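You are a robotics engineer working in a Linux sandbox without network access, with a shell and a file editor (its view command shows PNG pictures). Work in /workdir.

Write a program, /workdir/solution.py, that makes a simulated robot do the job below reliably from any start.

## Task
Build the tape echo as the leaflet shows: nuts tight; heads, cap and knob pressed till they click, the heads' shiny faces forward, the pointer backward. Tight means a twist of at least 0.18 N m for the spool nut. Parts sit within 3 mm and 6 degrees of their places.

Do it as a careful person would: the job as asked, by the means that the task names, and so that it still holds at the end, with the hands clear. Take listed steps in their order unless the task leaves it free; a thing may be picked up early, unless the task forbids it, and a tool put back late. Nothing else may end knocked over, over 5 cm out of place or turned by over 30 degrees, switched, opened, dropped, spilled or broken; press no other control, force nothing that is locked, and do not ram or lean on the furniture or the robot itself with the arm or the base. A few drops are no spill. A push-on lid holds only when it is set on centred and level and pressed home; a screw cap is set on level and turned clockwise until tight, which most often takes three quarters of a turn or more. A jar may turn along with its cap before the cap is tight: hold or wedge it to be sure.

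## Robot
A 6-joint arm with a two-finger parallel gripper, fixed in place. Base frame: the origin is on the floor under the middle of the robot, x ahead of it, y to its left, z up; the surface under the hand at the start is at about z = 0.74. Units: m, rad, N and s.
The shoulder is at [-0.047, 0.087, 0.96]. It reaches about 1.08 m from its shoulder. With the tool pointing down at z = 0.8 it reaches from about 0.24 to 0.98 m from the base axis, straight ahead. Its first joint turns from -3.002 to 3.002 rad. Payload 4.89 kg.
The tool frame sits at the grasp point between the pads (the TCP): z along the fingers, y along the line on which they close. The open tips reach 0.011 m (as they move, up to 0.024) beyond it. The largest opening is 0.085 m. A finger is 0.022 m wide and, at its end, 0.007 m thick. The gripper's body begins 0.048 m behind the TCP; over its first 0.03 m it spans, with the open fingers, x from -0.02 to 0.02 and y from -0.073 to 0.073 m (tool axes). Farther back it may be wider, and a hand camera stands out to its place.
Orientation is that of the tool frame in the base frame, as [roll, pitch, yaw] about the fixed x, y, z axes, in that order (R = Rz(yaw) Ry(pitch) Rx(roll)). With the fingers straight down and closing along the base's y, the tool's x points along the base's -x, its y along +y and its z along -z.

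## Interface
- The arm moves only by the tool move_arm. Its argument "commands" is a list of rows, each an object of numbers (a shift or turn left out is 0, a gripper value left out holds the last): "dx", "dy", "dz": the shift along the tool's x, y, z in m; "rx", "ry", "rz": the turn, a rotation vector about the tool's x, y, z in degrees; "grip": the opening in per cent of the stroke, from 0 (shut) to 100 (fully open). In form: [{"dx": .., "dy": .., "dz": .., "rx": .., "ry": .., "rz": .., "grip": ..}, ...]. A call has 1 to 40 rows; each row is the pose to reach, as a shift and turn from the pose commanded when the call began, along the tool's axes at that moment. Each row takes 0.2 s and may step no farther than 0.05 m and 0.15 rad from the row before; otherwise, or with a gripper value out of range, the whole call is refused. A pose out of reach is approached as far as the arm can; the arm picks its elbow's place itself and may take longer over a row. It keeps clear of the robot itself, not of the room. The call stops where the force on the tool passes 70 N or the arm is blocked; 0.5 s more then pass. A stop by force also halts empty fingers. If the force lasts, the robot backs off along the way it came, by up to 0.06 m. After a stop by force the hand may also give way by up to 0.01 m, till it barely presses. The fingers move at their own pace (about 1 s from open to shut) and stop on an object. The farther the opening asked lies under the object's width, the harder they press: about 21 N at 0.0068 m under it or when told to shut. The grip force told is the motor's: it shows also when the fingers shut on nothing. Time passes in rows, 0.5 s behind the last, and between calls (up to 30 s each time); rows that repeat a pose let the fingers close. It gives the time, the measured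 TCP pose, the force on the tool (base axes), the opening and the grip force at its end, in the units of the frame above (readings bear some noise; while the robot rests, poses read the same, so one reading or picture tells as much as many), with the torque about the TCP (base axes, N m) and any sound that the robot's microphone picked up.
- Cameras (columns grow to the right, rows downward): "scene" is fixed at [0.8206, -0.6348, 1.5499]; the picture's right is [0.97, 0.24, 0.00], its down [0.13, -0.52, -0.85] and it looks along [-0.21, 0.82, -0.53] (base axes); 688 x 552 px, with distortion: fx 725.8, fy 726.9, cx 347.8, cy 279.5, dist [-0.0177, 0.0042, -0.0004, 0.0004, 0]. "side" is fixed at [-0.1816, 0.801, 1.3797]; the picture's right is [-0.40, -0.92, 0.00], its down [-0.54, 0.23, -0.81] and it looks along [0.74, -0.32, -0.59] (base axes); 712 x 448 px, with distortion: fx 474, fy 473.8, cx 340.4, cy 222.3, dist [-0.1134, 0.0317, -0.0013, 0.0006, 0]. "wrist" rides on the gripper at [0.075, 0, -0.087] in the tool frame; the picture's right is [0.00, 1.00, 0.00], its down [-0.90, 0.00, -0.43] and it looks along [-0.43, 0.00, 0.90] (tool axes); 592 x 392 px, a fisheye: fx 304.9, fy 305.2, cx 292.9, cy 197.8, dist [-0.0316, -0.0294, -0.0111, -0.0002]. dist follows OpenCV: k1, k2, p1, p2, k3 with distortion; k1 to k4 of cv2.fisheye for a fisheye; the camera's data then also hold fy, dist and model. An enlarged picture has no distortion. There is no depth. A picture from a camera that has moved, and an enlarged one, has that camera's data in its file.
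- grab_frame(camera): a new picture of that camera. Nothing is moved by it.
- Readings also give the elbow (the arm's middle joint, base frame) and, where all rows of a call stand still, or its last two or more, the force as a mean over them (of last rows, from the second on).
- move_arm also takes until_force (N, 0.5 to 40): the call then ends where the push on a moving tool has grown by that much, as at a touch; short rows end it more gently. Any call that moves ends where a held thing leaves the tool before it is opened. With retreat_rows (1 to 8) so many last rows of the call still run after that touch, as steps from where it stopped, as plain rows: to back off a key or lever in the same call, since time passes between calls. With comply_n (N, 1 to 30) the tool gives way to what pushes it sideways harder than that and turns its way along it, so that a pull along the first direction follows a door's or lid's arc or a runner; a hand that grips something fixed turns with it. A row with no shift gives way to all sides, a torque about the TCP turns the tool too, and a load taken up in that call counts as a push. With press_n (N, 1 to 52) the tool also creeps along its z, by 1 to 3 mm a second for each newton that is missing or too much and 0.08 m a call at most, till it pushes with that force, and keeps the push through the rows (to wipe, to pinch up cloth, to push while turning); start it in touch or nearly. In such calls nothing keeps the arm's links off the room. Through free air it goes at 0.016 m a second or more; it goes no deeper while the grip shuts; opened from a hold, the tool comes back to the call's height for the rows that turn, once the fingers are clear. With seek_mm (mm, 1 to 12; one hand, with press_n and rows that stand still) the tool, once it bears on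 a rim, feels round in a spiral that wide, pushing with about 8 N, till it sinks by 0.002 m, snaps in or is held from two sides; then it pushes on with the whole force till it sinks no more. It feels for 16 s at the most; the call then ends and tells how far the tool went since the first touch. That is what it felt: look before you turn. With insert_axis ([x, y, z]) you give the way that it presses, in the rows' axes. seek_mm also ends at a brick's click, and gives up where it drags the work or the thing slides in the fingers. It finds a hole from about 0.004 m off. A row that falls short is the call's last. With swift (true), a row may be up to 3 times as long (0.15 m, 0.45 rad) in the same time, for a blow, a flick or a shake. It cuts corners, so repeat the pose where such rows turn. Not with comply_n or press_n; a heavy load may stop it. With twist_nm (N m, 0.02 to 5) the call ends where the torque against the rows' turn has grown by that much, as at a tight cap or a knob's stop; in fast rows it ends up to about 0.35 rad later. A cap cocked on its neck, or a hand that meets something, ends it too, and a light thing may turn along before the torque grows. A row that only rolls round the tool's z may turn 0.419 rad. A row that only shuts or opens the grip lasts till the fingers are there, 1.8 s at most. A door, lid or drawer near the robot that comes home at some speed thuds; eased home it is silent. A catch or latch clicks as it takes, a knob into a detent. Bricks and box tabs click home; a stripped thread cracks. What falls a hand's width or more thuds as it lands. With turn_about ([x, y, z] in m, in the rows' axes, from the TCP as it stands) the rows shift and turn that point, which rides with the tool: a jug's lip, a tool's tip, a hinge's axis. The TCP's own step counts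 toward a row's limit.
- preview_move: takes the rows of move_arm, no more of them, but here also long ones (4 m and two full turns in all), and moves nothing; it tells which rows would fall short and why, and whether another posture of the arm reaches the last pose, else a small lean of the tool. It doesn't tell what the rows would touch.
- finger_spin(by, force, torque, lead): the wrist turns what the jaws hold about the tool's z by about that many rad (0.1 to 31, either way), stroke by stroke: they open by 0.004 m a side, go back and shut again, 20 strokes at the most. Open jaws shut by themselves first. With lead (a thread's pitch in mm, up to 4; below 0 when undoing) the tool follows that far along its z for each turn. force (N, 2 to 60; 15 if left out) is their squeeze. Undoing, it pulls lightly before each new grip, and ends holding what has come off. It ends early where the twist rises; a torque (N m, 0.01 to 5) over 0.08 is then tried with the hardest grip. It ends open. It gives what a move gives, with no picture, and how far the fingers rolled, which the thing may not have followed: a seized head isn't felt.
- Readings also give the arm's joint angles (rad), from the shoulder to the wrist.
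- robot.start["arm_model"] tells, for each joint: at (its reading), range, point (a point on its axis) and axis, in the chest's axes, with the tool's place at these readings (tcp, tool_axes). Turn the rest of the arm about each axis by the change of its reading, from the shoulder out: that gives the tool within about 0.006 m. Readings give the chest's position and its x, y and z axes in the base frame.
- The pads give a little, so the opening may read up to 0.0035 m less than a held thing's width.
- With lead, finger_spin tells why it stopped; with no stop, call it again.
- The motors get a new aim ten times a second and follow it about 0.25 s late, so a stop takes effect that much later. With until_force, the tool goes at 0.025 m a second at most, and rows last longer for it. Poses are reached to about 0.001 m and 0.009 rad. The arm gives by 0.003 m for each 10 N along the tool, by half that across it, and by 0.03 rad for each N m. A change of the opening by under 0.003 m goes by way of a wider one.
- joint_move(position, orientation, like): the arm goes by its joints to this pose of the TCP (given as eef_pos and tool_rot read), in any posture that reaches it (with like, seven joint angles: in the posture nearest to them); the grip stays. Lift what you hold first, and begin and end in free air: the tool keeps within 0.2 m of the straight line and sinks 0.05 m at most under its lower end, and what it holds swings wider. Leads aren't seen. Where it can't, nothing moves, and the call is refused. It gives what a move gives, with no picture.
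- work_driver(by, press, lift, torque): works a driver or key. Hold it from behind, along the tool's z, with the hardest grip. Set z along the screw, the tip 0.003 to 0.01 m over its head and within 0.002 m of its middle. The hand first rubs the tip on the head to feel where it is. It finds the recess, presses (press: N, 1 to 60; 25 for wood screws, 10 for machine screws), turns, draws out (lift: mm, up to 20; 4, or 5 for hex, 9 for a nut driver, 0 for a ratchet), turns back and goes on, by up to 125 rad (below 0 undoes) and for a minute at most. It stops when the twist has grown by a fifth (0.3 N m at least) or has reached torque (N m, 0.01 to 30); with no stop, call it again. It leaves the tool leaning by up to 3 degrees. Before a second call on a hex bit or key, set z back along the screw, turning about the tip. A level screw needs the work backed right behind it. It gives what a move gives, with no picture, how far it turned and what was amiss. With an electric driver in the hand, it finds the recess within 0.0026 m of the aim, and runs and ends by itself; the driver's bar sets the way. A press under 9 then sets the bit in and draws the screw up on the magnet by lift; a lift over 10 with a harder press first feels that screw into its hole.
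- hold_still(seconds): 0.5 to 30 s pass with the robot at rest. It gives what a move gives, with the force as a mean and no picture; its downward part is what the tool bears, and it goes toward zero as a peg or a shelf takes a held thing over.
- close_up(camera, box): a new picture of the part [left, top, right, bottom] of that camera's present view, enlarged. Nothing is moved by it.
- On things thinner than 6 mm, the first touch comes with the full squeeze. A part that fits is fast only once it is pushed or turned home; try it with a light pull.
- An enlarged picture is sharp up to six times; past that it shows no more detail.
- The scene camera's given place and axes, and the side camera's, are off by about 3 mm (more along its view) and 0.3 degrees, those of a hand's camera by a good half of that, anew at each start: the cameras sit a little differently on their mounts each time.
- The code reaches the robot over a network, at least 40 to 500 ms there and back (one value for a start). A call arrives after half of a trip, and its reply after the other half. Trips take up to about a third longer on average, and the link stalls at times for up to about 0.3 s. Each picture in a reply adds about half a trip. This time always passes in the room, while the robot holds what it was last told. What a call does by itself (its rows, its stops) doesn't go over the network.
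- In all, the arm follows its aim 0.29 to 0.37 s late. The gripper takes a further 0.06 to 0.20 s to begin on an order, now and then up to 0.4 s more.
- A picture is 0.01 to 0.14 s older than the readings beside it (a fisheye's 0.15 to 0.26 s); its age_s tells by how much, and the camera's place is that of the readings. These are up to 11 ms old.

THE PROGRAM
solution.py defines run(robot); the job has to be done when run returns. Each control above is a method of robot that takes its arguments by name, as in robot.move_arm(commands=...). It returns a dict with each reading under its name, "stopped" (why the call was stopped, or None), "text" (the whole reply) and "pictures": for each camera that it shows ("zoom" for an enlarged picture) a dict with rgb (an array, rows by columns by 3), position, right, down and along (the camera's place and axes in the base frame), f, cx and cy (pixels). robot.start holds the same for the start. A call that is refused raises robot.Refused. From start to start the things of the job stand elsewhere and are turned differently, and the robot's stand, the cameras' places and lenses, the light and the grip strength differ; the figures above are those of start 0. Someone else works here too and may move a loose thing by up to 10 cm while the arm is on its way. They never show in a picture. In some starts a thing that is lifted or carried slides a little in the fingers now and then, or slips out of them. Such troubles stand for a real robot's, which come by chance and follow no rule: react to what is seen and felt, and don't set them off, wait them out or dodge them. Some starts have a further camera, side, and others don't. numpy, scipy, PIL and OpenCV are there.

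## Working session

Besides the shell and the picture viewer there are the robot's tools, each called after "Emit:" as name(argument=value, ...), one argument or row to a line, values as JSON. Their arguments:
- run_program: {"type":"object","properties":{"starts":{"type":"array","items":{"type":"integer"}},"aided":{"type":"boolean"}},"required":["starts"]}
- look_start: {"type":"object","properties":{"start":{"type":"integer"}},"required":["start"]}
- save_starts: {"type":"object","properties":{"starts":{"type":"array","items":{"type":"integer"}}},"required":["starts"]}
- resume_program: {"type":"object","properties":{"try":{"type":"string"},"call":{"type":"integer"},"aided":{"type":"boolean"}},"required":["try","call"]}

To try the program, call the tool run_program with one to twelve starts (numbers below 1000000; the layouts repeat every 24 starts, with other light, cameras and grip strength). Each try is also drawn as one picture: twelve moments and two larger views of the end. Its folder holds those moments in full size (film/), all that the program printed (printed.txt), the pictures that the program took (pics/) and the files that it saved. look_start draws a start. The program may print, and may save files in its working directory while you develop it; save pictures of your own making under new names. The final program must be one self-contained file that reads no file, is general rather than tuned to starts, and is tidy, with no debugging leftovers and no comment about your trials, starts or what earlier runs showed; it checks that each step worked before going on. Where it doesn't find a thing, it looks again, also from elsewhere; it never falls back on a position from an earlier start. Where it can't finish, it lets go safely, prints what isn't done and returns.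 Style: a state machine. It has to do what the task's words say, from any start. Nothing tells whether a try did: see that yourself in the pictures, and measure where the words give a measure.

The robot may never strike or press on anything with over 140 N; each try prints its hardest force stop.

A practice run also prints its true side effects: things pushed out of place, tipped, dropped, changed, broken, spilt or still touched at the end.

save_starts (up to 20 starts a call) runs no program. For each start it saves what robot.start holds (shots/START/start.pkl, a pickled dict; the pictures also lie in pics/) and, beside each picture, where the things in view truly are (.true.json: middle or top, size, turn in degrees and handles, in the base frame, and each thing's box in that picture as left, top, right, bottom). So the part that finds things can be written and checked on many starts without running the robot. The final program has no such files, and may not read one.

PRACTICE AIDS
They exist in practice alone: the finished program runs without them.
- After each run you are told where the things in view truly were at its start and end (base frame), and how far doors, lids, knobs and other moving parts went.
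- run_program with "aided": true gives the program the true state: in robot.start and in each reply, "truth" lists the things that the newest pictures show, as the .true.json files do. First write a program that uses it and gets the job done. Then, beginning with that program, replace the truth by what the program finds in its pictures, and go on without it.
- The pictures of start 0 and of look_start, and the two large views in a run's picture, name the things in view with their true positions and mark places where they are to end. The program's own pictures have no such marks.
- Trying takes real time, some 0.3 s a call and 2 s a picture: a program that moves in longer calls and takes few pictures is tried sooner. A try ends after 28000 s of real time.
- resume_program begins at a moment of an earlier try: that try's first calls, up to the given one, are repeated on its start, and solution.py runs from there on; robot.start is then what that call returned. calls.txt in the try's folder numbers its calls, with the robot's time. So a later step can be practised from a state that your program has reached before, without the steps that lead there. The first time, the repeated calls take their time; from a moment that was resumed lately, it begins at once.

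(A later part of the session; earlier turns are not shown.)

Emit:
run_program(
  starts=[14,23,5,12],
  aided=true,
)

```text
start 14: the program ran to its end; ended at 1082 s after 483 calls; force stops 0; side effects: none; picture: runs/020_start14/film.png
truly, at the start (base frame, m): head cover middle [0.448, 0.629, 0.761], turned 60.0 degrees; guide roller middle [0.639, 0.371, 0.748], turned 87.0 degrees; guide roller middle [1.007, 0.147, 0.748], turned 166.0 degrees; guide roller middle [0.837, 0.231, 0.76], turned -74.0 degrees; capstan sleeve middle [1.078, 0.229, 0.749], turned -148.0 degrees; pinch roller middle [0.958, 0.066, 0.748], turned -81.0 degrees; full spool middle [0.622, 0.574, 0.758], turned 160.0 degrees; empty spool middle [0.899, 0.313, 0.758], turned -24.0 degrees; erase head middle [0.625, 0.757, 0.75], turned -38.0 degrees; record head middle [0.623, 0.326, 0.75], turned 31.0 degrees; play head middle [0.554, 0.61, 0.762], turned 2.0 degrees; roller cap middle [0.731, 0.259, 0.747], turned -76.0 degrees; spool nut middle [0.554, 0.718, 0.758], turned -19.0 degrees; spool nut middle [0.931, 0.136, 0.758], turned -106.0 degrees; speed knob middle [0.844, 0.171, 0.755], turned 47.0 degrees
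truly, at the end (base frame, m): head cover middle [0.698, 0.411, 0.816], turned -45.0 degrees; guide roller middle [0.659, 0.505, 0.814], turned 90.0 degrees; guide roller middle [0.631, 0.458, 0.814], turned 152.0 degrees; guide roller middle [0.817, 0.346, 0.814], turned -61.0 degrees; capstan sleeve middle [0.778, 0.372, 0.815], turned -83.0 degrees; pinch roller middle [0.759, 0.354, 0.814], turned -57.0 degrees; full spool middle [0.724, 0.522, 0.814], turned 145.0 degrees; empty spool middle [0.835, 0.412, 0.814], turned -20.0 degrees; erase head middle [0.677, 0.433, 0.813], turned -45.0 degrees; record head middle [0.698, 0.412, 0.813], turned -45.0 degrees; play head middle [0.719, 0.391, 0.813], turned -45.0 degrees; roller cap middle [0.76, 0.355, 0.831], turned -139.0 degrees; spool nut middle [0.834, 0.412, 0.827], turned -86.0 degrees; spool nut middle [0.724, 0.522, 0.827], turned -121.0 degrees; speed knob middle [0.782, 0.47, 0.815], turned -44.0 degrees; tape echo deck middle [0.746, 0.434, 0.793], turned -45.0 degrees
truly, parts that move: sliding door slides from 0 (shut) to 970 (open) mm: 970 at the start, 970 to 970 on the way, 970 at the end
FIND_DECK SURVEY ins pic SET_DOWN . . . . ins pic SET_DOWN . . . ins pic SET_DOWN . . ins pic ins . . . ins pic car ins SCREW che ins pic car ins SCREW che ins pic SET_DOWN . REVIEW real 2133 s

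start 23: the program ran to its end; ended at 1023 s after 436 calls; force stops 0; side effects: none; picture: runs/020_start23/film.png
truly, at the start (base frame, m): head cover middle [0.571, 0.687, 0.766], turned -79.0 degrees; guide roller middle [0.793, 0.168, 0.748], turned -49.0 degrees; guide roller middle [0.763, 0.248, 0.748], turned 49.0 degrees; guide roller middle [0.832, 0.135, 0.748], turned 139.0 degrees; capstan sleeve middle [0.924, 0.378, 0.761], turned -154.0 degrees; pinch roller middle [1.027, 0.269, 0.76], turned -157.0 degrees; full spool middle [0.61, 0.571, 0.758], turned 139.0 degrees; empty spool middle [0.808, 0.044, 0.746], turned -30.0 degrees; erase head middle [0.673, 0.318, 0.75], turned -22.0 degrees; record head middle [0.465, 0.612, 0.762], turned -176.0 degrees; play head middle [0.633, 0.354, 0.75], turned 170.0 degrees; roller cap middle [0.946, 0.115, 0.759], turned -62.0 degrees; spool nut middle [0.395, 0.481, 0.746], turned 18.0 degrees; spool nut middle [1.081, 0.23, 0.749], turned 6.0 degrees; speed knob middle [0.952, 0.25, 0.761], turned -128.0 degrees; tape echo deck middle [0.746, 0.435, 0.793], turned -45.0 degrees
truly, at the end (base frame, m): head cover middle [0.697, 0.412, 0.816], turned -45.0 degrees; guide roller middle [0.816, 0.347, 0.814], turned -24.0 degrees; guide roller middle [0.658, 0.506, 0.814], turned 84.0 degrees; guide roller middle [0.631, 0.458, 0.814], turned 125.0 degrees; capstan sleeve middle [0.776, 0.373, 0.815], turned 180.0 degrees; pinch roller middle [0.759, 0.354, 0.814], turned -125.0 degrees; full spool middle [0.723, 0.523, 0.814], turned 123.0 degrees; empty spool middle [0.834, 0.412, 0.814], turned 5.0 degrees; erase head middle [0.676, 0.433, 0.813], turned -44.0 degrees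; record head middle [0.698, 0.412, 0.813], turned -46.0 degrees; play head middle [0.719, 0.391, 0.813], turned -45.0 degrees; roller cap middle [0.759, 0.355, 0.831], turned -27.0 degrees; spool nut middle [0.723, 0.522, 0.827], turned 42.0 degrees; spool nut middle [0.833, 0.412, 0.827], turned -17.0 degrees; speed knob middle [0.781, 0.47, 0.815], turned -48.0 degrees; tape echo leaflet middle [0.867, 0.555, 0.888], turned -45.0 degrees
truly, parts that move: sliding door slides from 0 (shut) to 970 (open) mm: 970 at the start, 970 to 970 on the way, 970 at the end
FIND_DECK SURVEY . . . ins pic ins SEARCH . . . . . ins pic SET_DOWN . . . . ins pic car ins SCREW che ins pic SET_DOWN ins pic car ins SCREW che . REVIEW real 1947 s

start 5: the program ran to its end; ended at 2492 s after 1023 calls; force stops 0; side effects: none; picture: runs/020_start5/film.png
truly, at the start (base frame, m): head cover middle [0.41, 0.693, 0.766], turned -45.0 degrees; guide roller middle [0.852, 0.32, 0.76], turned 119.0 degrees; guide roller middle [0.895, 0.205, 0.748], turned 80.0 degrees; guide roller middle [0.794, 0.292, 0.76], turned -135.0 degrees; capstan sleeve middle [0.923, 0.272, 0.749], turned 4.0 degrees; pinch roller middle [0.916, 0.354, 0.756], turned -69.0 degrees; full spool middle [0.412, 0.851, 0.755], turned 170.0 degrees; empty spool middle [0.658, 0.26, 0.746], turned 136.0 degrees; erase head middle [0.323, 0.745, 0.762], turned 46.0 degrees; record head middle [0.531, 0.811, 0.75], turned -139.0 degrees; play head middle [0.532, 0.387, 0.75], turned 36.0 degrees; roller cap middle [0.743, 0.24, 0.759], turned -161.0 degrees; spool nut middle [0.325, 0.638, 0.758], turned -105.0 degrees; spool nut middle [0.532, 0.32, 0.746], turned 66.0 degrees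; speed knob middle [0.684, 0.202, 0.749], turned -128.0 degrees; tape echo deck middle [0.605, 0.506, 0.793], turned -45.0 degrees
truly, at the end (base frame, m): head cover middle [0.558, 0.483, 0.816], turned -45.0 degrees; guide roller middle [0.491, 0.529, 0.814], turned 104.0 degrees; guide roller middle [0.676, 0.418, 0.814], turned 78.0 degrees; guide roller middle [0.518, 0.576, 0.814], turned -127.0 degrees; capstan sleeve middle [0.637, 0.443, 0.815], turned 58.0 degrees; pinch roller middle [0.619, 0.425, 0.814], turned -61.0 degrees; full spool middle [0.584, 0.593, 0.814], turned 172.0 degrees; empty spool middle [0.693, 0.483, 0.814], turned -154.0 degrees; erase head middle [0.536, 0.504, 0.813], turned -45.0 degrees; record head middle [0.557, 0.483, 0.813], turned -45.0 degrees; roller cap middle [0.619, 0.426, 0.831], turned -155.0 degrees; spool nut middle [0.583, 0.593, 0.827], turned -127.0 degrees; spool nut middle [0.693, 0.483, 0.827], turned -126.0 degrees; speed knob middle [0.641, 0.541, 0.815], turned -44.0 degrees; tape echo deck middle [0.606, 0.506, 0.793], turned -45.0 degrees; echo work board middle [0.605, 0.506, 0.746], turned -45.0 degrees
truly, parts that move: sliding door slides from 0 (shut) to 970 (open) mm: 970 at the start, 970 to 970 on the way, 970 at the end
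FIND_DECK SURVEY . ins pic SET_DOWN . . . . ins pic car RECOVER . SEARCH ins SEARCH ins SEARCH ins SEARCH ins SEARCH ins SEARCH ins SEARCH ins SEARCH ins pic SET_DOWN . . ins pic SET_DOWN . ins . ins pic SET_DOWN . . ins pic car RECOVER ins pic car ins SCREW che ins SEARCH ins pic car ins SCREW che SCREW che SCREW che pic car ins SCREW che pic car ins SCREW che pic car SET_DOWN ins pic car RECOVER SEARCH ins pic car ins SCREW che . REVIEW che PUSH che REVIEW che PUSH che PUSH che PUSH che pic car ins che LET_GO real 4859 s

start 12: the program ran to its end; ended at 1025 s after 466 calls; force stops 0; side effects: none; picture: runs/020_start12/film.png
truly, at the start (base frame, m): head cover middle [0.279, 0.672, 0.754], turned -60.0 degrees; guide roller middle [0.865, 0.427, 0.748], turned 169.0 degrees; guide roller middle [0.634, 0.262, 0.748], turned 33.0 degrees; guide roller middle [0.929, 0.278, 0.75], turned 25.0 degrees; capstan sleeve middle [0.824, 0.157, 0.749], turned -116.0 degrees; pinch roller middle [0.665, 0.32, 0.76], turned -108.0 degrees; full spool middle [0.421, 0.786, 0.758], turned -67.0 degrees; empty spool middle [0.814, 0.384, 0.758], turned 150.0 degrees; erase head middle [0.505, 0.665, 0.762], turned 11.0 degrees; record head middle [0.285, 0.745, 0.749], turned 76.0 degrees; play head middle [0.457, 0.638, 0.762], turned 132.0 degrees; roller cap middle [0.897, 0.327, 0.759], turned -1.0 degrees; spool nut middle [0.473, 0.725, 0.758], turned -177.0 degrees; spool nut middle [0.876, 0.225, 0.746], turned -121.0 degrees; speed knob middle [0.767, 0.245, 0.761], turned -135.0 degrees
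truly, at the end (base frame, m): head cover middle [0.556, 0.482, 0.816], turned -45.0 degrees; guide roller middle [0.517, 0.576, 0.814], turned -123.0 degrees; guide roller middle [0.49, 0.529, 0.814], turned 28.0 degrees; guide roller middle [0.675, 0.417, 0.814], turned -2.0 degrees; capstan sleeve middle [0.636, 0.442, 0.815], turned -102.0 degrees; pinch roller middle [0.618, 0.425, 0.814], turned -65.0 degrees; full spool middle [0.582, 0.593, 0.814], turned -63.0 degrees; empty spool middle [0.692, 0.482, 0.814], turned 155.0 degrees; erase head middle [0.535, 0.503, 0.813], turned -45.0 degrees; record head middle [0.557, 0.482, 0.813], turned -45.0 degrees; play head middle [0.578, 0.461, 0.813], turned -45.0 degrees; roller cap middle [0.618, 0.425, 0.831], turned 60.0 degrees; spool nut middle [0.692, 0.482, 0.827], turned 116.0 degrees; spool nut middle [0.582, 0.593, 0.827], turned -77.0 degrees; speed knob middle [0.64, 0.54, 0.815], turned -46.0 degrees; tape echo leaflet middle [0.725, 0.626, 0.888], turned -45.0 degrees
truly, parts that move: sliding door slides from 0 (shut) to 970 (open) mm: 970 at the start, 970 to 970 on the way, 970 at the end
FIND_DECK SURVEY . ins pic SET_DOWN . . . . ins pic SET_DOWN . ins pic SET_DOWN . . . . . . ins pic car ins SCREW che ins pic car ins SCREW che . REVIEW real 2137 s
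```

```bash
cd /workdir; head -c 600 runs/020_start5/printed.txt; grep -nE "^[A-Z]|found|recognise|on_post|stopped|heard" runs/020_start5/log.txt | grep -vE "push on a moving|torque grew" | awk '/RECOVER guide/{f=1} f' | head -75 | cut -c1-190
```

```text
FIND_DECK SURVEY . ins pic SET_DOWN . . . . ins pic car RECOVER . SEARCH ins SEARCH ins SEARCH ins SEARCH ins SEARCH ins SEARCH ins SEARCH ins SEARCH ins pic SET_DOWN . . ins pic SET_DOWN . ins . ins pic SET_DOWN . . ins pic car RECOVER ins pic car ins SCREW che ins SEARCH ins pic car ins SCREW che SCREW che SCREW che pic car ins SCREW che pic car ins SCREW che pic car SET_DOWN ins pic car RECOVER SEARCH ins pic car ins SCREW che . REVIEW che PUSH che REVIEW che PUSH che PUSH che PUSH che pic car ins che LET_GO real 4859 s
278:RECOVER guide roller [real 727 s, robot 362 s]
281:CHOOSE guide roller [real 729 s, robot 364 s]
282:INSPECT guide roller [real 729 s, robot 364 s]
285:   recognise guide roller sc 0.83 w 0.578 at [285.1, -16.4, -41.5] tilt 0.0 yaw 44.2 | err [1.4, 0.2, 0.0] true tilt 0 yaw -90
287:PICK guide roller [real 738 s, robot 368 s]
297:CARRY guide roller [real 758 s, robot 382 s]
302:INSERT guide roller [real 767 s, robot 386 s]
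309:CHECK guide roller [real 789 s, robot 401 s]
311:   on_post guide roller sc 0.81 w 0.556 at [-111.9, -11.9, 13.9] tilt 0.1 yaw 0.0 | err [1.2, 0.4, 1.4] true tilt 0 yaw -82
312:CHOOSE guide roller [real 792 s, robot 401 s]
313:SEARCH guide roller [real 792 s, robot 401 s]
316:   found roller cap sc 0.63 w 0.336 at [8.3, 4.4, 9.0] tilt 90.0 yaw 92.6 | err [-128.3, 262.8, 51.5] true tilt 0 yaw -116
317:   found guide roller sc 0.36 w 0.235 at [-120.4, -76.0, 12.9] tilt 30.7 yaw 41.8 | err [-23.2, 7.1, 0.4] true tilt 0 yaw 149
318:   found spool nut sc 0.34 w 0.208 at [-3.4, 30.6, 13.0] tilt 90.0 yaw 86.8 | err [92.9, 209.6, 68.5] true tilt 0 yaw 111
319:CHOOSE guide roller [real 812 s, robot 404 s]
320:INSPECT guide roller [real 812 s, robot 404 s]
323:   recognise guide roller sc 0.32 w 0.197 at [-118.9, -81.3, 11.7] tilt 20.0 yaw 43.8 | err [-25.8, 2.3, -0.8] true tilt 0 yaw 149
324:   recognise guide roller sc 0.31 w 0.192 at [-119.6, -81.2, 12.8] tilt 29.2 yaw 43.9 | err [-26.3, 2.9, 0.3] true tilt 0 yaw 149
327:   recognise guide roller sc 0.13 w 0.075 at [-109.1, -65.9, 13.2] tilt 33.9 yaw 39.7 | err [-8.0, 6.3, 0.7] true tilt 0 yaw 149
328:   recognise guide roller sc 0.11 w 0.067 at [-113.5, -60.2, 11.0] tilt 90.0 yaw -13.7 | err [-7.1, 13.4, -1.5] true tilt 0 yaw 149
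330:CHOOSE guide roller [real 844 s, robot 428 s]
331:SEARCH guide roller [real 844 s, robot 428 s]
334:   found spool nut sc 0.47 w 0.274 at [10.4, -83.4, 13.0] tilt 90.0 yaw -85.7 | err [22.0, 119.4, 68.5] true tilt 0 yaw 111
335:   found guide roller sc 0.40 w 0.253 at [-122.3, -77.4, 11.1] tilt 15.4 yaw 45.1 | err [-25.5, 7.5, -1.4] true tilt 0 yaw 149
336:   found pinch roller sc 0.39 w 0.252 at [-79.1, 41.8, 12.6] tilt 19.0 yaw 45.0 | err [-336.6, 237.2, 58.1] true tilt 41 yaw -24
337:   found spool nut sc 0.38 w 0.242 at [-15.5, 3.9, 13.0] tilt 90.0 yaw -108.8 | err [65.5, 199.3, 68.5] true tilt 0 yaw 111
338:   found roller cap sc 0.37 w 0.199 at [-77.2, 16.8, 9.7] tilt 32.8 yaw 48.0 | err [-179.9, 332.1, 52.2] true tilt 0 yaw -116
339:CHOOSE guide roller [real 863 s, robot 435 s]
340:INSPECT guide roller [real 863 s, robot 435 s]
343:   recognise guide roller sc 0.31 w 0.193 at [-119.9, -81.2, 12.8] tilt 29.4 yaw 44.0 | err [-26.4, 3.1, 0.3] true tilt 0 yaw 149
344:   recognise guide roller sc 0.31 w 0.191 at [-118.9, -81.5, 11.6] tilt 18.8 yaw 43.9 | err [-26.0, 2.3, -0.9] true tilt 0 yaw 149
347:   recognise guide roller sc 0.14 w 0.079 at [-107.9, -66.3, 13.2] tilt 33.8 yaw 39.2 | err [-7.5, 5.2, 0.7] true tilt 0 yaw 149
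348:   recognise guide roller sc 0.13 w 0.075 at [-109.0, -65.9, 13.2] tilt 33.7 yaw 39.8 | err [-8.0, 6.2, 0.7] true tilt 0 yaw 149
351:   recognise guide roller sc 0.32 w 0.194 at [-98.2, -66.6, 12.3] tilt 24.2 yaw 41.8 | err [-0.8, -2.0, -0.2] true tilt 0 yaw 149
352:   recognise guide roller sc 0.13 w 0.088 at [-98.0, -68.4, 8.5] tilt 0.0 yaw 46.9 | err [-1.9, -3.3, -4.0] true tilt 0 yaw 149
354:CHOOSE guide roller [real 903 s, robot 466 s]
355:SEARCH guide roller [real 903 s, robot 466 s]
358:   found pinch roller sc 0.42 w 0.271 at [-79.7, 41.4, 12.9] tilt 20.4 yaw 43.2 | err [-337.3, 237.2, 58.4] true tilt 41 yaw -24
359:   found spool nut sc 0.40 w 0.238 at [10.4, -84.3, 13.0] tilt 90.0 yaw -83.6 | err [21.3, 118.7, 68.5] true tilt 0 yaw 111
360:   found spool nut sc 0.36 w 0.219 at [-80.1, 7.9, 13.0] tilt 90.0 yaw -85.1 | err [229.7, -70.1, 56.5] true tilt 0 yaw -60
365:   found roller cap sc 0.48 w 0.258 at [-16.1, 3.8, 9.0] tilt 90.0 yaw -84.9 | err [-146.0, 279.6, 51.5] true tilt 0 yaw -116
366:   found speed knob sc 0.38 w 0.251 at [72.4, 35.6, 14.0] tilt 90.0 yaw -167.4 | err [-1.9, 277.5, 66.5] true tilt 0 yaw -83
367:   found spool nut sc 0.39 w 0.231 at [-77.7, 12.2, 13.0] tilt 90.0 yaw -86.1 | err [234.5, -68.8, 56.5] true tilt 0 yaw -60
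368:   found guide roller sc 0.33 w 0.212 at [-118.3, 74.2, 13.1] tilt 32.1 yaw 42.1 | err [57.7, 65.8, 0.6] true tilt 0 yaw -82
369:CHOOSE guide roller [real 939 s, robot 484 s]
370:INSPECT guide roller [real 939 s, robot 484 s]
373:   recognise guide roller sc 0.29 w 0.177 at [-120.2, 68.4, 13.0] tilt 31.5 yaw 40.3 | err [52.2, 63.0, 0.5] true tilt 0 yaw -82
374:   recognise guide roller sc 0.28 w 0.176 at [-121.6, 67.9, 13.0] tilt 31.8 yaw 42.2 | err [50.9, 63.7, 0.5] true tilt 0 yaw -82
377:   recognise guide roller sc 0.16 w 0.102 at [-113.8, 77.5, 13.3] tilt 35.5 yaw 44.7 | err [63.2, 64.8, 0.8] true tilt 0 yaw -82
378:   recognise guide roller sc 0.14 w 0.091 at [-114.1, 82.6, 12.8] tilt 29.3 yaw 47.1 | err [66.6, 68.7, 0.3] true tilt 0 yaw -82
381:   recognise guide roller sc 0.15 w 0.093 at [-123.9, 77.1, 11.2] tilt 15.9 yaw 43.8 | err [55.8, 71.8, -1.3] true tilt 0 yaw -82
382:   recognise guide roller sc 0.13 w 0.086 at [-126.0, 75.9, 11.1] tilt 15.2 yaw 43.8 | err [53.5, 72.4, -1.4] true tilt 0 yaw -82
384:CHOOSE guide roller [real 974 s, robot 512 s]
385:SEARCH guide roller [real 974 s, robot 512 s]
388:   found pinch roller sc 0.46 w 0.298 at [-79.8, 46.8, 12.6] tilt 18.9 yaw 43.2 | err [-333.5, 241.1, 58.1] true tilt 41 yaw -24
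389:   found roller cap sc 0.50 w 0.267 at [-17.6, 5.4, 8.4] tilt 19.2 yaw 45.1 | err [-145.9, 281.8, 50.9] true tilt 0 yaw -116
390:   found guide roller sc 0.41 w 0.262 at [-123.1, 77.7, 11.5] tilt 18.1 yaw 44.9 | err [56.8, 71.6, -1.0] true tilt 0 yaw -82
391:   found speed knob sc 0.37 w 0.211 at [-123.9, 98.4, -36.0] tilt 90.0 yaw 103.1 | err [-96.2, 460.8, 16.5] true tilt 0 yaw -83
392:CHOOSE guide roller [real 989 s, robot 517 s]
393:INSPECT guide roller [real 989 s, robot 517 s]
396:   recognise guide roller sc 0.29 w 0.182 at [-120.2, 68.3, 13.0] tilt 32.0 yaw 43.2 | err [52.1, 62.9, 0.5] true tilt 0 yaw -82
397:   recognise guide roller sc 0.27 w 0.167 at [-119.0, 68.8, 13.0] tilt 31.6 yaw 41.6 | err [53.4, 62.5, 0.5] true tilt 0 yaw -82
400:   recognise guide roller sc 0.18 w 0.112 at [-118.5, 80.6, 11.6] tilt 18.7 yaw 45.0 | err [62.1, 70.4, -0.9] true tilt 0 yaw -82
401:   recognise guide roller sc 0.17 w 0.110 at [-118.6, 80.9, 12.4] tilt 25.4 yaw 44.9 | err [62.2, 70.6, -0.1] true tilt 0 yaw -82
404:   recognise guide roller sc 0.19 w 0.124 at [-121.5, 77.9, 13.4] tilt 37.3 yaw 47.5 | err [58.0, 70.7, 0.9] true tilt 0 yaw -82
405:   recognise guide roller sc 0.17 w 0.109 at [-124.3, 78.9, 11.0] tilt 14.3 yaw 43.9 | err [56.8, 73.3, -1.5] true tilt 0 yaw -82
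407:CHOOSE guide roller [real 1026 s, robot 542 s]
408:SEARCH guide roller [real 1026 s, robot 542 s]
411:   found pinch roller sc 0.47 w 0.301 at [-80.2, 46.6, 15.3] tilt 34.3 yaw 39.9 | err [-333.9, 241.3, 60.8] true tilt 41 yaw -24
412:   found spool nut sc 0.36 w 0.231 at [-18.5, 2.6, 13.0] tilt 90.0 yaw 108.5 | err [62.5, 200.5, 68.5] true tilt 0 yaw 111
413:   found roller cap sc 0.46 w 0.204 at [66.2, 42.9, 8.7] tilt 21.9 yaw 45.2 | err [-60.1, 249.1, 51.2] true tilt 0 yaw -116
416:   found roller cap sc 0.53 w 0.283 at [-16.3, 4.4, 9.0] tilt 90.0 yaw 95.0 | err [-145.6, 280.2, 51.5] true tilt 0 yaw -116
417:   found speed knob sc 0.48 w 0.281 at [69.0, 47.8, 15.3] tilt 34.3 yaw -72.5 | err [4.3, 288.5, 67.8] true tilt 0 yaw -83
418:   found spool nut sc 0.39 w 0.233 at [-78.0, 13.0, 13.0] tilt 90.0 yaw -118.4 | err [234.8, -68.0, 56.5] true tilt 0 yaw -60
419:   found guide roller sc 0.38 w 0.225 at [0.8, -76.1, 11.0] tilt 90.0 yaw -77.4 | err [62.4, -78.7, -1.5] true tilt 0 yaw 149
```

View /workdir/runs/020_start5/film.png

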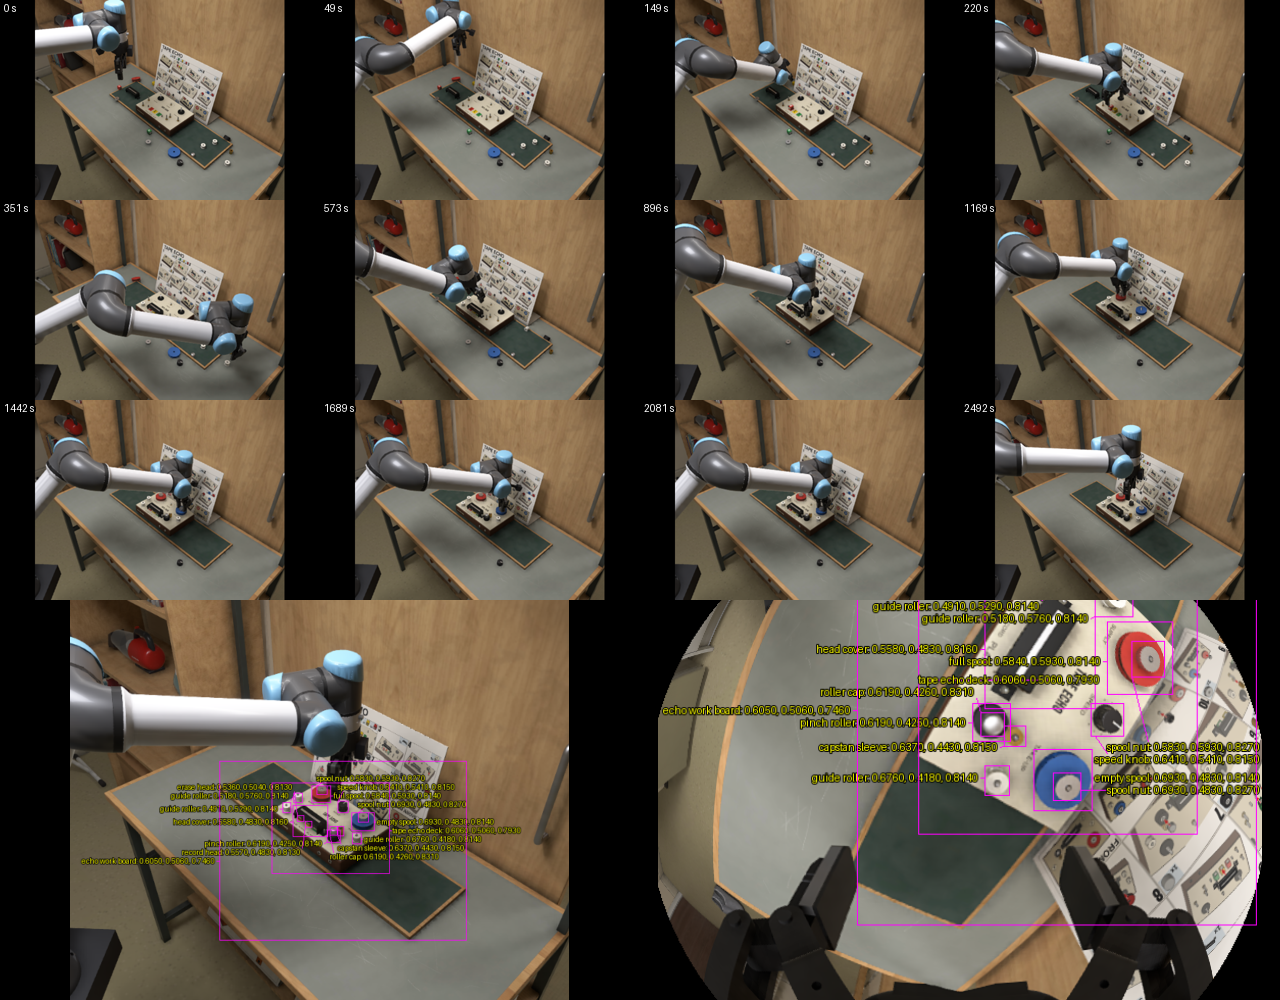

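```bash
cd /workdir; sed -n 266,280p runs/020_start5/log.txt | cut -c1-230; echo ...; grep -nE "^[A-Z]|on_post|stopped|heard|in_hand" runs/020_start5/log.txt | grep -vE "push on a moving" | awk '/CARRY spool nut/{f=1} f' | cut -c1-215 | head -70
```

```text
    picture 55
PICK guide roller [real 703 s, robot 341 s]
   grasp direct True tool tilt 0 tip [0.0, 0.0, 7.3] width 22.0 open 34.0 goal [418.1, -6.2, -31.0]
    350.6 move_ comma=7 -> [419.8, -5.8, 19.4] F [-0.36, -0.06, -0.21] Tz -0.02 gap 34.2 g 0.0 q6 -0.44 
    picture 56
   fresh guide roller sc 0.84 w 0.581 at [418.0, -6.3, -53.5] tilt 0.0 yaw 44.9 | err [1.5, 0.2, 0.0] true tilt 0 yaw 125
    351.9 move_ comma=1 -> [418.5, -6.0, 19.5] F [0.4, -0.3, 0.0] Tz -0.01 gap 34.2 g 0.1 q6 -0.44 
    355.1 move_ comma=12 until=7 -> [417.9, -5.0, -31.3] F [-1.0, -0.9, 0.7] Tz 0.06 gap 34.2 g 0.1 q6 -0.43 
    356.5 move_ comma=1 -> [417.9, -5.0, -31.1] F [-0.03, -0.08, 0.18] Tz 0.01 gap 21.7 g 23.5 q6 -0.43 
    358.5 move_ comma=6 -> [417.7, -5.1, 19.0] F [0.2, -0.5, 0.1] Tz 0.0 gap 21.7 g 24.4 q6 -0.43 
CARRY guide roller [real 722 s, robot 358 s]
    361.8 move_ comma=19 -> [86.9, 43.9, 77.1] F [-1.7, 1.8, 1.0] Tz 0.02 gap 0.2 g 18.5 q6 -0.11 heard: thud | stopped in row 13: the held thing left the tool; the commanded pose is now the measured one
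RECOVER guide roller [real 727 s, robot 362 s]
    362.9 move_ comma=2 -> [91.3, 43.8, 75.5] F [-0.06, -0.02, 0.04] Tz 0.01 gap 0.2 g 18.5 q6 -0.11 
    364.3 move_ comma=1 -> [91.4, 43.7, 75.5] F [-0.08, 0.11, 0.0] Tz 0.0 gap 26.0 g 0.0 q6 -0.11 
...
815:CARRY spool nut [real 2033 s, robot 1118 s]
816:    1120.9 move_ comma=13 -> [-24.6, 1.8, 78.0] F [-1.7, 1.8, -1.8] Tz 0.0 gap 0.3 g 18.9 q6 0.41 heard: thud | stopped in row 10: the held thing left the tool; the commanded pose is now the measured one
817:RECOVER spool nut [real 2037 s, robot 1121 s]
820:CHOOSE spool nut [real 2040 s, robot 1124 s]
821:INSPECT spool nut [real 2040 s, robot 1124 s]
827:PICK spool nut [real 2052 s, robot 1127 s]
836:CARRY spool nut [real 2074 s, robot 1144 s]
839:   in_hand spool nut sc 0.82 w 0.502 at [-76.8, 46.7, 51.3] tilt 0.4 yaw 40.2 | err [0.5, -0.1, 0.8] true tilt 1 yaw -63
841:INSERT spool nut [real 2084 s, robot 1147 s]
846:    1156.4 move_ comma=11 until=8 -> [-79.0, 45.7, 51.2] F [0.8, 0.9, -1.4] Tz -0.06 gap 25.5 g 23.7 q6 -0.10 stopped in row 10: the force on the tool changed by as much as was asked; the commanded pose now lies
848:SCREW spool nut [real 2104 s, robot 1158 s]
881:    1230.7 move_ comma=15 twist=0.12 -> [-78.5, 45.8, 48.2] F [2.2, 0.4, 0.3] Tz -0.12 gap 24.7 g 23.2 q6 0.79 stopped in row 12: the torque grew by the amount asked; the commanded pose is now the measured one
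891:    1254.5 move_ comma=38 twist=0.23 -> [-77.9, 45.4, 48.2] F [-0.3, 0.7, 1.4] Tz -0.03 gap 24.9 g 23.7 q6 -1.46 stopped in row 3: the torque grew by the amount asked; the commanded pose is now the measured one
894:CHECK spool nut [real 2355 s, robot 1260 s]
896:   on_post spool nut sc 0.70 w 0.438 at [-78.0, 46.1, 25.9] tilt 0.2 yaw 0.0 | err [1.2, 0.4, 0.4] true tilt 0 yaw -83
897:CHOOSE spool nut [real 2358 s, robot 1260 s]
898:INSPECT spool nut [real 2358 s, robot 1260 s]
902:CHOOSE spool nut [real 2370 s, robot 1266 s]
903:SEARCH spool nut [real 2370 s, robot 1266 s]
921:CHOOSE spool nut [real 2411 s, robot 1294 s]
922:INSPECT spool nut [real 2411 s, robot 1294 s]
936:PICK spool nut [real 2454 s, robot 1316 s]
945:CARRY spool nut [real 2478 s, robot 1339 s]
948:   in_hand spool nut sc 0.69 w 0.410 at [78.7, 47.8, 47.1] tilt 0.3 yaw 40.5 | err [0.1, -0.3, -2.4] true tilt 180 yaw -172
950:INSERT spool nut [real 2487 s, robot 1342 s]
955:SCREW spool nut [real 2500 s, robot 1351 s]
1006:CHECK spool nut [real 2754 s, robot 1476 s]
1008:   on_post spool nut sc 0.66 w 0.401 at [78.0, 46.1, 21.5] tilt 0.1 yaw -0.0 | err [0.4, -0.1, -4.0] true tilt 180 yaw 170
1011:   on_post spool nut sc 0.51 w 0.314 at [78.0, 46.1, 22.8] tilt 0.2 yaw -0.0 | err [0.5, -0.1, -2.7] true tilt 180 yaw 170
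1012:SCREW spool nut [real 2766 s, robot 1484 s]
1067:CHECK spool nut [real 3042 s, robot 1619 s]
1069:   on_post spool nut sc 0.65 w 0.398 at [78.0, 46.1, 21.7] tilt 0.1 yaw -0.0 | err [0.4, -0.1, -3.8] true tilt 180 yaw 153
1072:   on_post spool nut sc 0.58 w 0.358 at [78.0, 46.1, 22.7] tilt 0.2 yaw -0.0 | err [0.5, -0.0, -2.8] true tilt 180 yaw 153
1073:SCREW spool nut [real 3055 s, robot 1627 s]
1126:CHECK spool nut [real 3343 s, robot 1759 s]
1128:   on_post spool nut sc 0.64 w 0.393 at [78.1, 46.1, 21.5] tilt 0.1 yaw 0.0 | err [-0.6, -0.1, -4.0] true tilt 180 yaw 124
1131:   on_post spool nut sc 0.47 w 0.286 at [78.0, 46.1, 21.8] tilt 0.2 yaw -0.0 | err [-0.6, -0.1, -3.7] true tilt 180 yaw 124
1134:   on_post spool nut sc 0.43 w 0.261 at [78.0, 46.1, 23.5] tilt 0.2 yaw -0.0 | err [-0.5, -0.1, -2.0] true tilt 180 yaw 124
1135:PICK spool nut [real 3361 s, robot 1772 s]
1143:CARRY spool nut [real 3384 s, robot 1787 s]
1146:   in_hand spool nut sc 0.69 w 0.438 at [78.2, 46.6, 51.4] tilt 0.4 yaw 0.5 | err [0.9, 0.1, -2.1] true tilt 180 yaw 124
1148:INSERT spool nut [real 3392 s, robot 1789 s]
1154:SCREW spool nut [real 3407 s, robot 1799 s]
1209:CHECK spool nut [real 3675 s, robot 1929 s]
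1211:   on_post spool nut sc 0.61 w 0.371 at [78.1, 46.0, 22.8] tilt 0.1 yaw 0.0 | err [0.4, 0.8, -2.7] true tilt 180 yaw 144
1212:PICK spool nut [real 3678 s, robot 1929 s]
1220:CARRY spool nut [real 3703 s, robot 1942 s]
1223:   in_hand spool nut sc 0.63 w 0.390 at [77.4, 45.6, 52.0] tilt 0.2 yaw 0.2 | err [0.6, -0.0, -2.5] true tilt 180 yaw 144
1225:INSERT spool nut [real 3710 s, robot 1944 s]
1231:SCREW spool nut [real 3733 s, robot 1954 s]
1284:CHECK spool nut [real 4026 s, robot 2084 s]
1286:   on_post spool nut sc 0.64 w 0.394 at [77.9, 46.0, 22.0] tilt 0.1 yaw -0.0 | err [0.3, -0.1, -3.5] true tilt 180 yaw 123
1289:   on_post spool nut sc 0.55 w 0.334 at [78.0, 46.1, 23.0] tilt 0.2 yaw -0.0 | err [0.4, -0.0, -2.5] true tilt 180 yaw 123
1290:PICK spool nut [real 4038 s, robot 2092 s]
1299:CARRY spool nut [real 4061 s, robot 2107 s]
1300:SET_DOWN spool nut [real 4061 s, robot 2107 s]
1303:   in_hand spool nut sc 0.51 w 0.310 at [180.7, 40.8, -18.7] tilt 0.2 yaw 15.1 | err [0.2, -0.5, -2.2] true tilt 179 yaw 145
1308:INSPECT spool nut [real 4082 s, robot 2119 s]
1314:PICK spool nut [real 4094 s, robot 2123 s]
1323:CARRY spool nut [real 4113 s, robot 2140 s]
1324:    2140.6 move_ comma=12 -> [182.2, 42.0, 28.6] F [-1.0, 0.4, -0.2] Tz -0.02 gap 0.2 g 19.5 q6 0.53 stopped in row 2: the held thing left the tool; the commanded pose is now the measured one
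1325:RECOVER spool nut [real 4116 s, robot 2141 s]
1328:CHOOSE spool nut [real 4119 s, robot 2143 s]
1329:SEARCH spool nut [real 4119 s, robot 2143 s]
1333:CHOOSE spool nut [real 4127 s, robot 2146 s]
1334:INSPECT spool nut [real 4127 s, robot 2146 s]
1339:PICK spool nut [real 4137 s, robot 2153 s]
1347:CARRY spool nut [real 4157 s, robot 2167 s]
1350:   in_hand spool nut sc 0.77 w 0.467 at [76.8, 44.8, 51.5] tilt 0.0 yaw 59.6 | err [0.6, 0.9, 1.0] true tilt 0 yaw -62
1352:INSERT spool nut [real 4168 s, robot 2170 s]
```

```bash
cd /workdir; sed -n 903,949p runs/020_start5/log.txt | grep -v move_ | cut -c1-170; sed -n 1308,1314p runs/020_start5/log.txt | grep -v move_ | cut -c1-170; cat dev/pics.py | head -20
```

```text
SEARCH spool nut [real 2370 s, robot 1266 s]
    picture 164
    picture 165
    picture 166
    picture 167
    picture 168
   found speed knob sc 0.39 w 0.250 at [583.2, 171.1, -48.0] tilt 90.0 yaw -67.3 | err [454.8, 11.6, 4.5] true tilt 0 yaw -83
    picture 169
   found speed knob sc 0.38 w 0.231 at [584.1, 166.1, -48.0] tilt 90.0 yaw 108.3 | err [451.8, 7.5, 4.5] true tilt 0 yaw -83
    picture 170
   found spool nut sc 0.65 w 0.390 at [90.7, -117.7, -56.0] tilt 0.0 yaw 45.1 | err [2.5, 0.3, -0.5] true tilt 180 yaw -171
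CHOOSE spool nut [real 2411 s, robot 1294 s]
INSPECT spool nut [real 2411 s, robot 1294 s]
    picture 171
   recognise spool nut sc 0.65 w 0.411 at [89.3, -119.5, -56.0] tilt 0.0 yaw 45.3 | err [0.2, 0.0, -0.5] true tilt 180 yaw -171
   recognise spool nut sc 0.60 w 0.388 at [89.6, -118.1, -56.0] tilt 180.0 yaw 44.9 | err [1.4, 0.7, -0.5] true tilt 180 yaw -171
    picture 172
   recognise spool nut sc 0.56 w 0.357 at [89.5, -118.3, -55.9] tilt 180.0 yaw 45.5 | err [1.2, 0.7, -0.4] true tilt 180 yaw -171
   recognise spool nut sc 0.54 w 0.340 at [89.5, -118.9, -56.0] tilt 0.0 yaw 44.0 | err [0.7, 0.3, -0.5] true tilt 180 yaw -171
    picture 173
   recognise spool nut sc 0.53 w 0.333 at [89.5, -118.4, -55.9] tilt 180.0 yaw 43.3 | err [1.1, 0.6, -0.4] true tilt 180 yaw -171
   recognise spool nut sc 0.48 w 0.296 at [89.5, -118.9, -56.0] tilt 0.0 yaw 40.2 | err [0.7, 0.2, -0.5] true tilt 180 yaw -171
    picture 174
PICK spool nut [real 2454 s, robot 1316 s]
   grasp direct True tool tilt 0 tip [-4.6, -3.9, 3.5] width 26.0 open 38.0 goal [88.9, -124.9, -35.0]
    picture 175
   fresh spool nut sc 0.43 w 0.271 at [89.6, -119.7, -56.0] tilt 0.0 yaw 44.8 | err [0.2, -0.4, -0.5] true tilt 180 yaw -171
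CARRY spool nut [real 2478 s, robot 1339 s]
    picture 176
   in_hand spool nut sc 0.69 w 0.410 at [78.7, 47.8, 47.1] tilt 0.3 yaw 40.5 | err [0.1, -0.3, -2.4] true tilt 180 yaw -172
     change [-0.3, 0.0, 2.0] [-0.0, 0.3, 0.0]
INSPECT spool nut [real 4082 s, robot 2119 s]
    picture 193
   recognise spool nut sc 0.63 w 0.400 at [181.2, 40.6, -44.0] tilt 0.0 yaw 45.1 | err [0.4, -0.0, -0.5] true tilt 180 yaw 145
   recognise spool nut sc 0.55 w 0.356 at [181.6, 42.0, -44.0] tilt 180.0 yaw 45.9 | err [1.7, 0.7, -0.5] true tilt 180 yaw 145
    picture 194
PICK spool nut [real 4094 s, robot 2123 s]
"""usage: pics.py RUN n n n ... -> /tmp/p.png"""
import pickle,cv2,numpy as np,sys
def load(run):
    f=open(f'/workdir/runs/{run}/log.pkl','rb'); L=[]
    try:
        while 1: L.append(pickle.load(f))
    except Exception: pass
    return L
if __name__=='__main__':
    L=load(sys.argv[1]); ims=[]
    for n in map(int,sys.argv[2:]):
        d=[d for d in L if d['what']=='pic' and d['n']==n][0]
        im=cv2.imdecode(d['pic']['rgb'],1)[...,::-1]; h,w=im.shape[:2]; s=480/max(h,w)
        im=cv2.resize(im,(int(w*s),int(h*s))); t=np.zeros((480,480,3),np.uint8); t[:im.shape[0],:im.shape[1]]=im
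        cv2.putText(t,str(n)+' '+d['state'],(5,18),0,0.55,(0,255,255),1); ims.append(t)
    while len(ims)%3: ims.append(0*ims[0])
    cv2.imwrite('/tmp/p.png',np.vstack([np.hstack(ims[i:i+3]) for i in range(0,len(ims),3)]))
```

```bash
cd /workdir; grep -n "picture" runs/020_start5/log.txt | awk -F: '$1>1333 && $1<1351' | tr '\n' ' '; python3 dev/pics.py 020_start5 171 172 173 175 176 177
```

```text
1336:    picture 197 1338:    picture 198 1342:    picture 199 1349:    picture 200 
```

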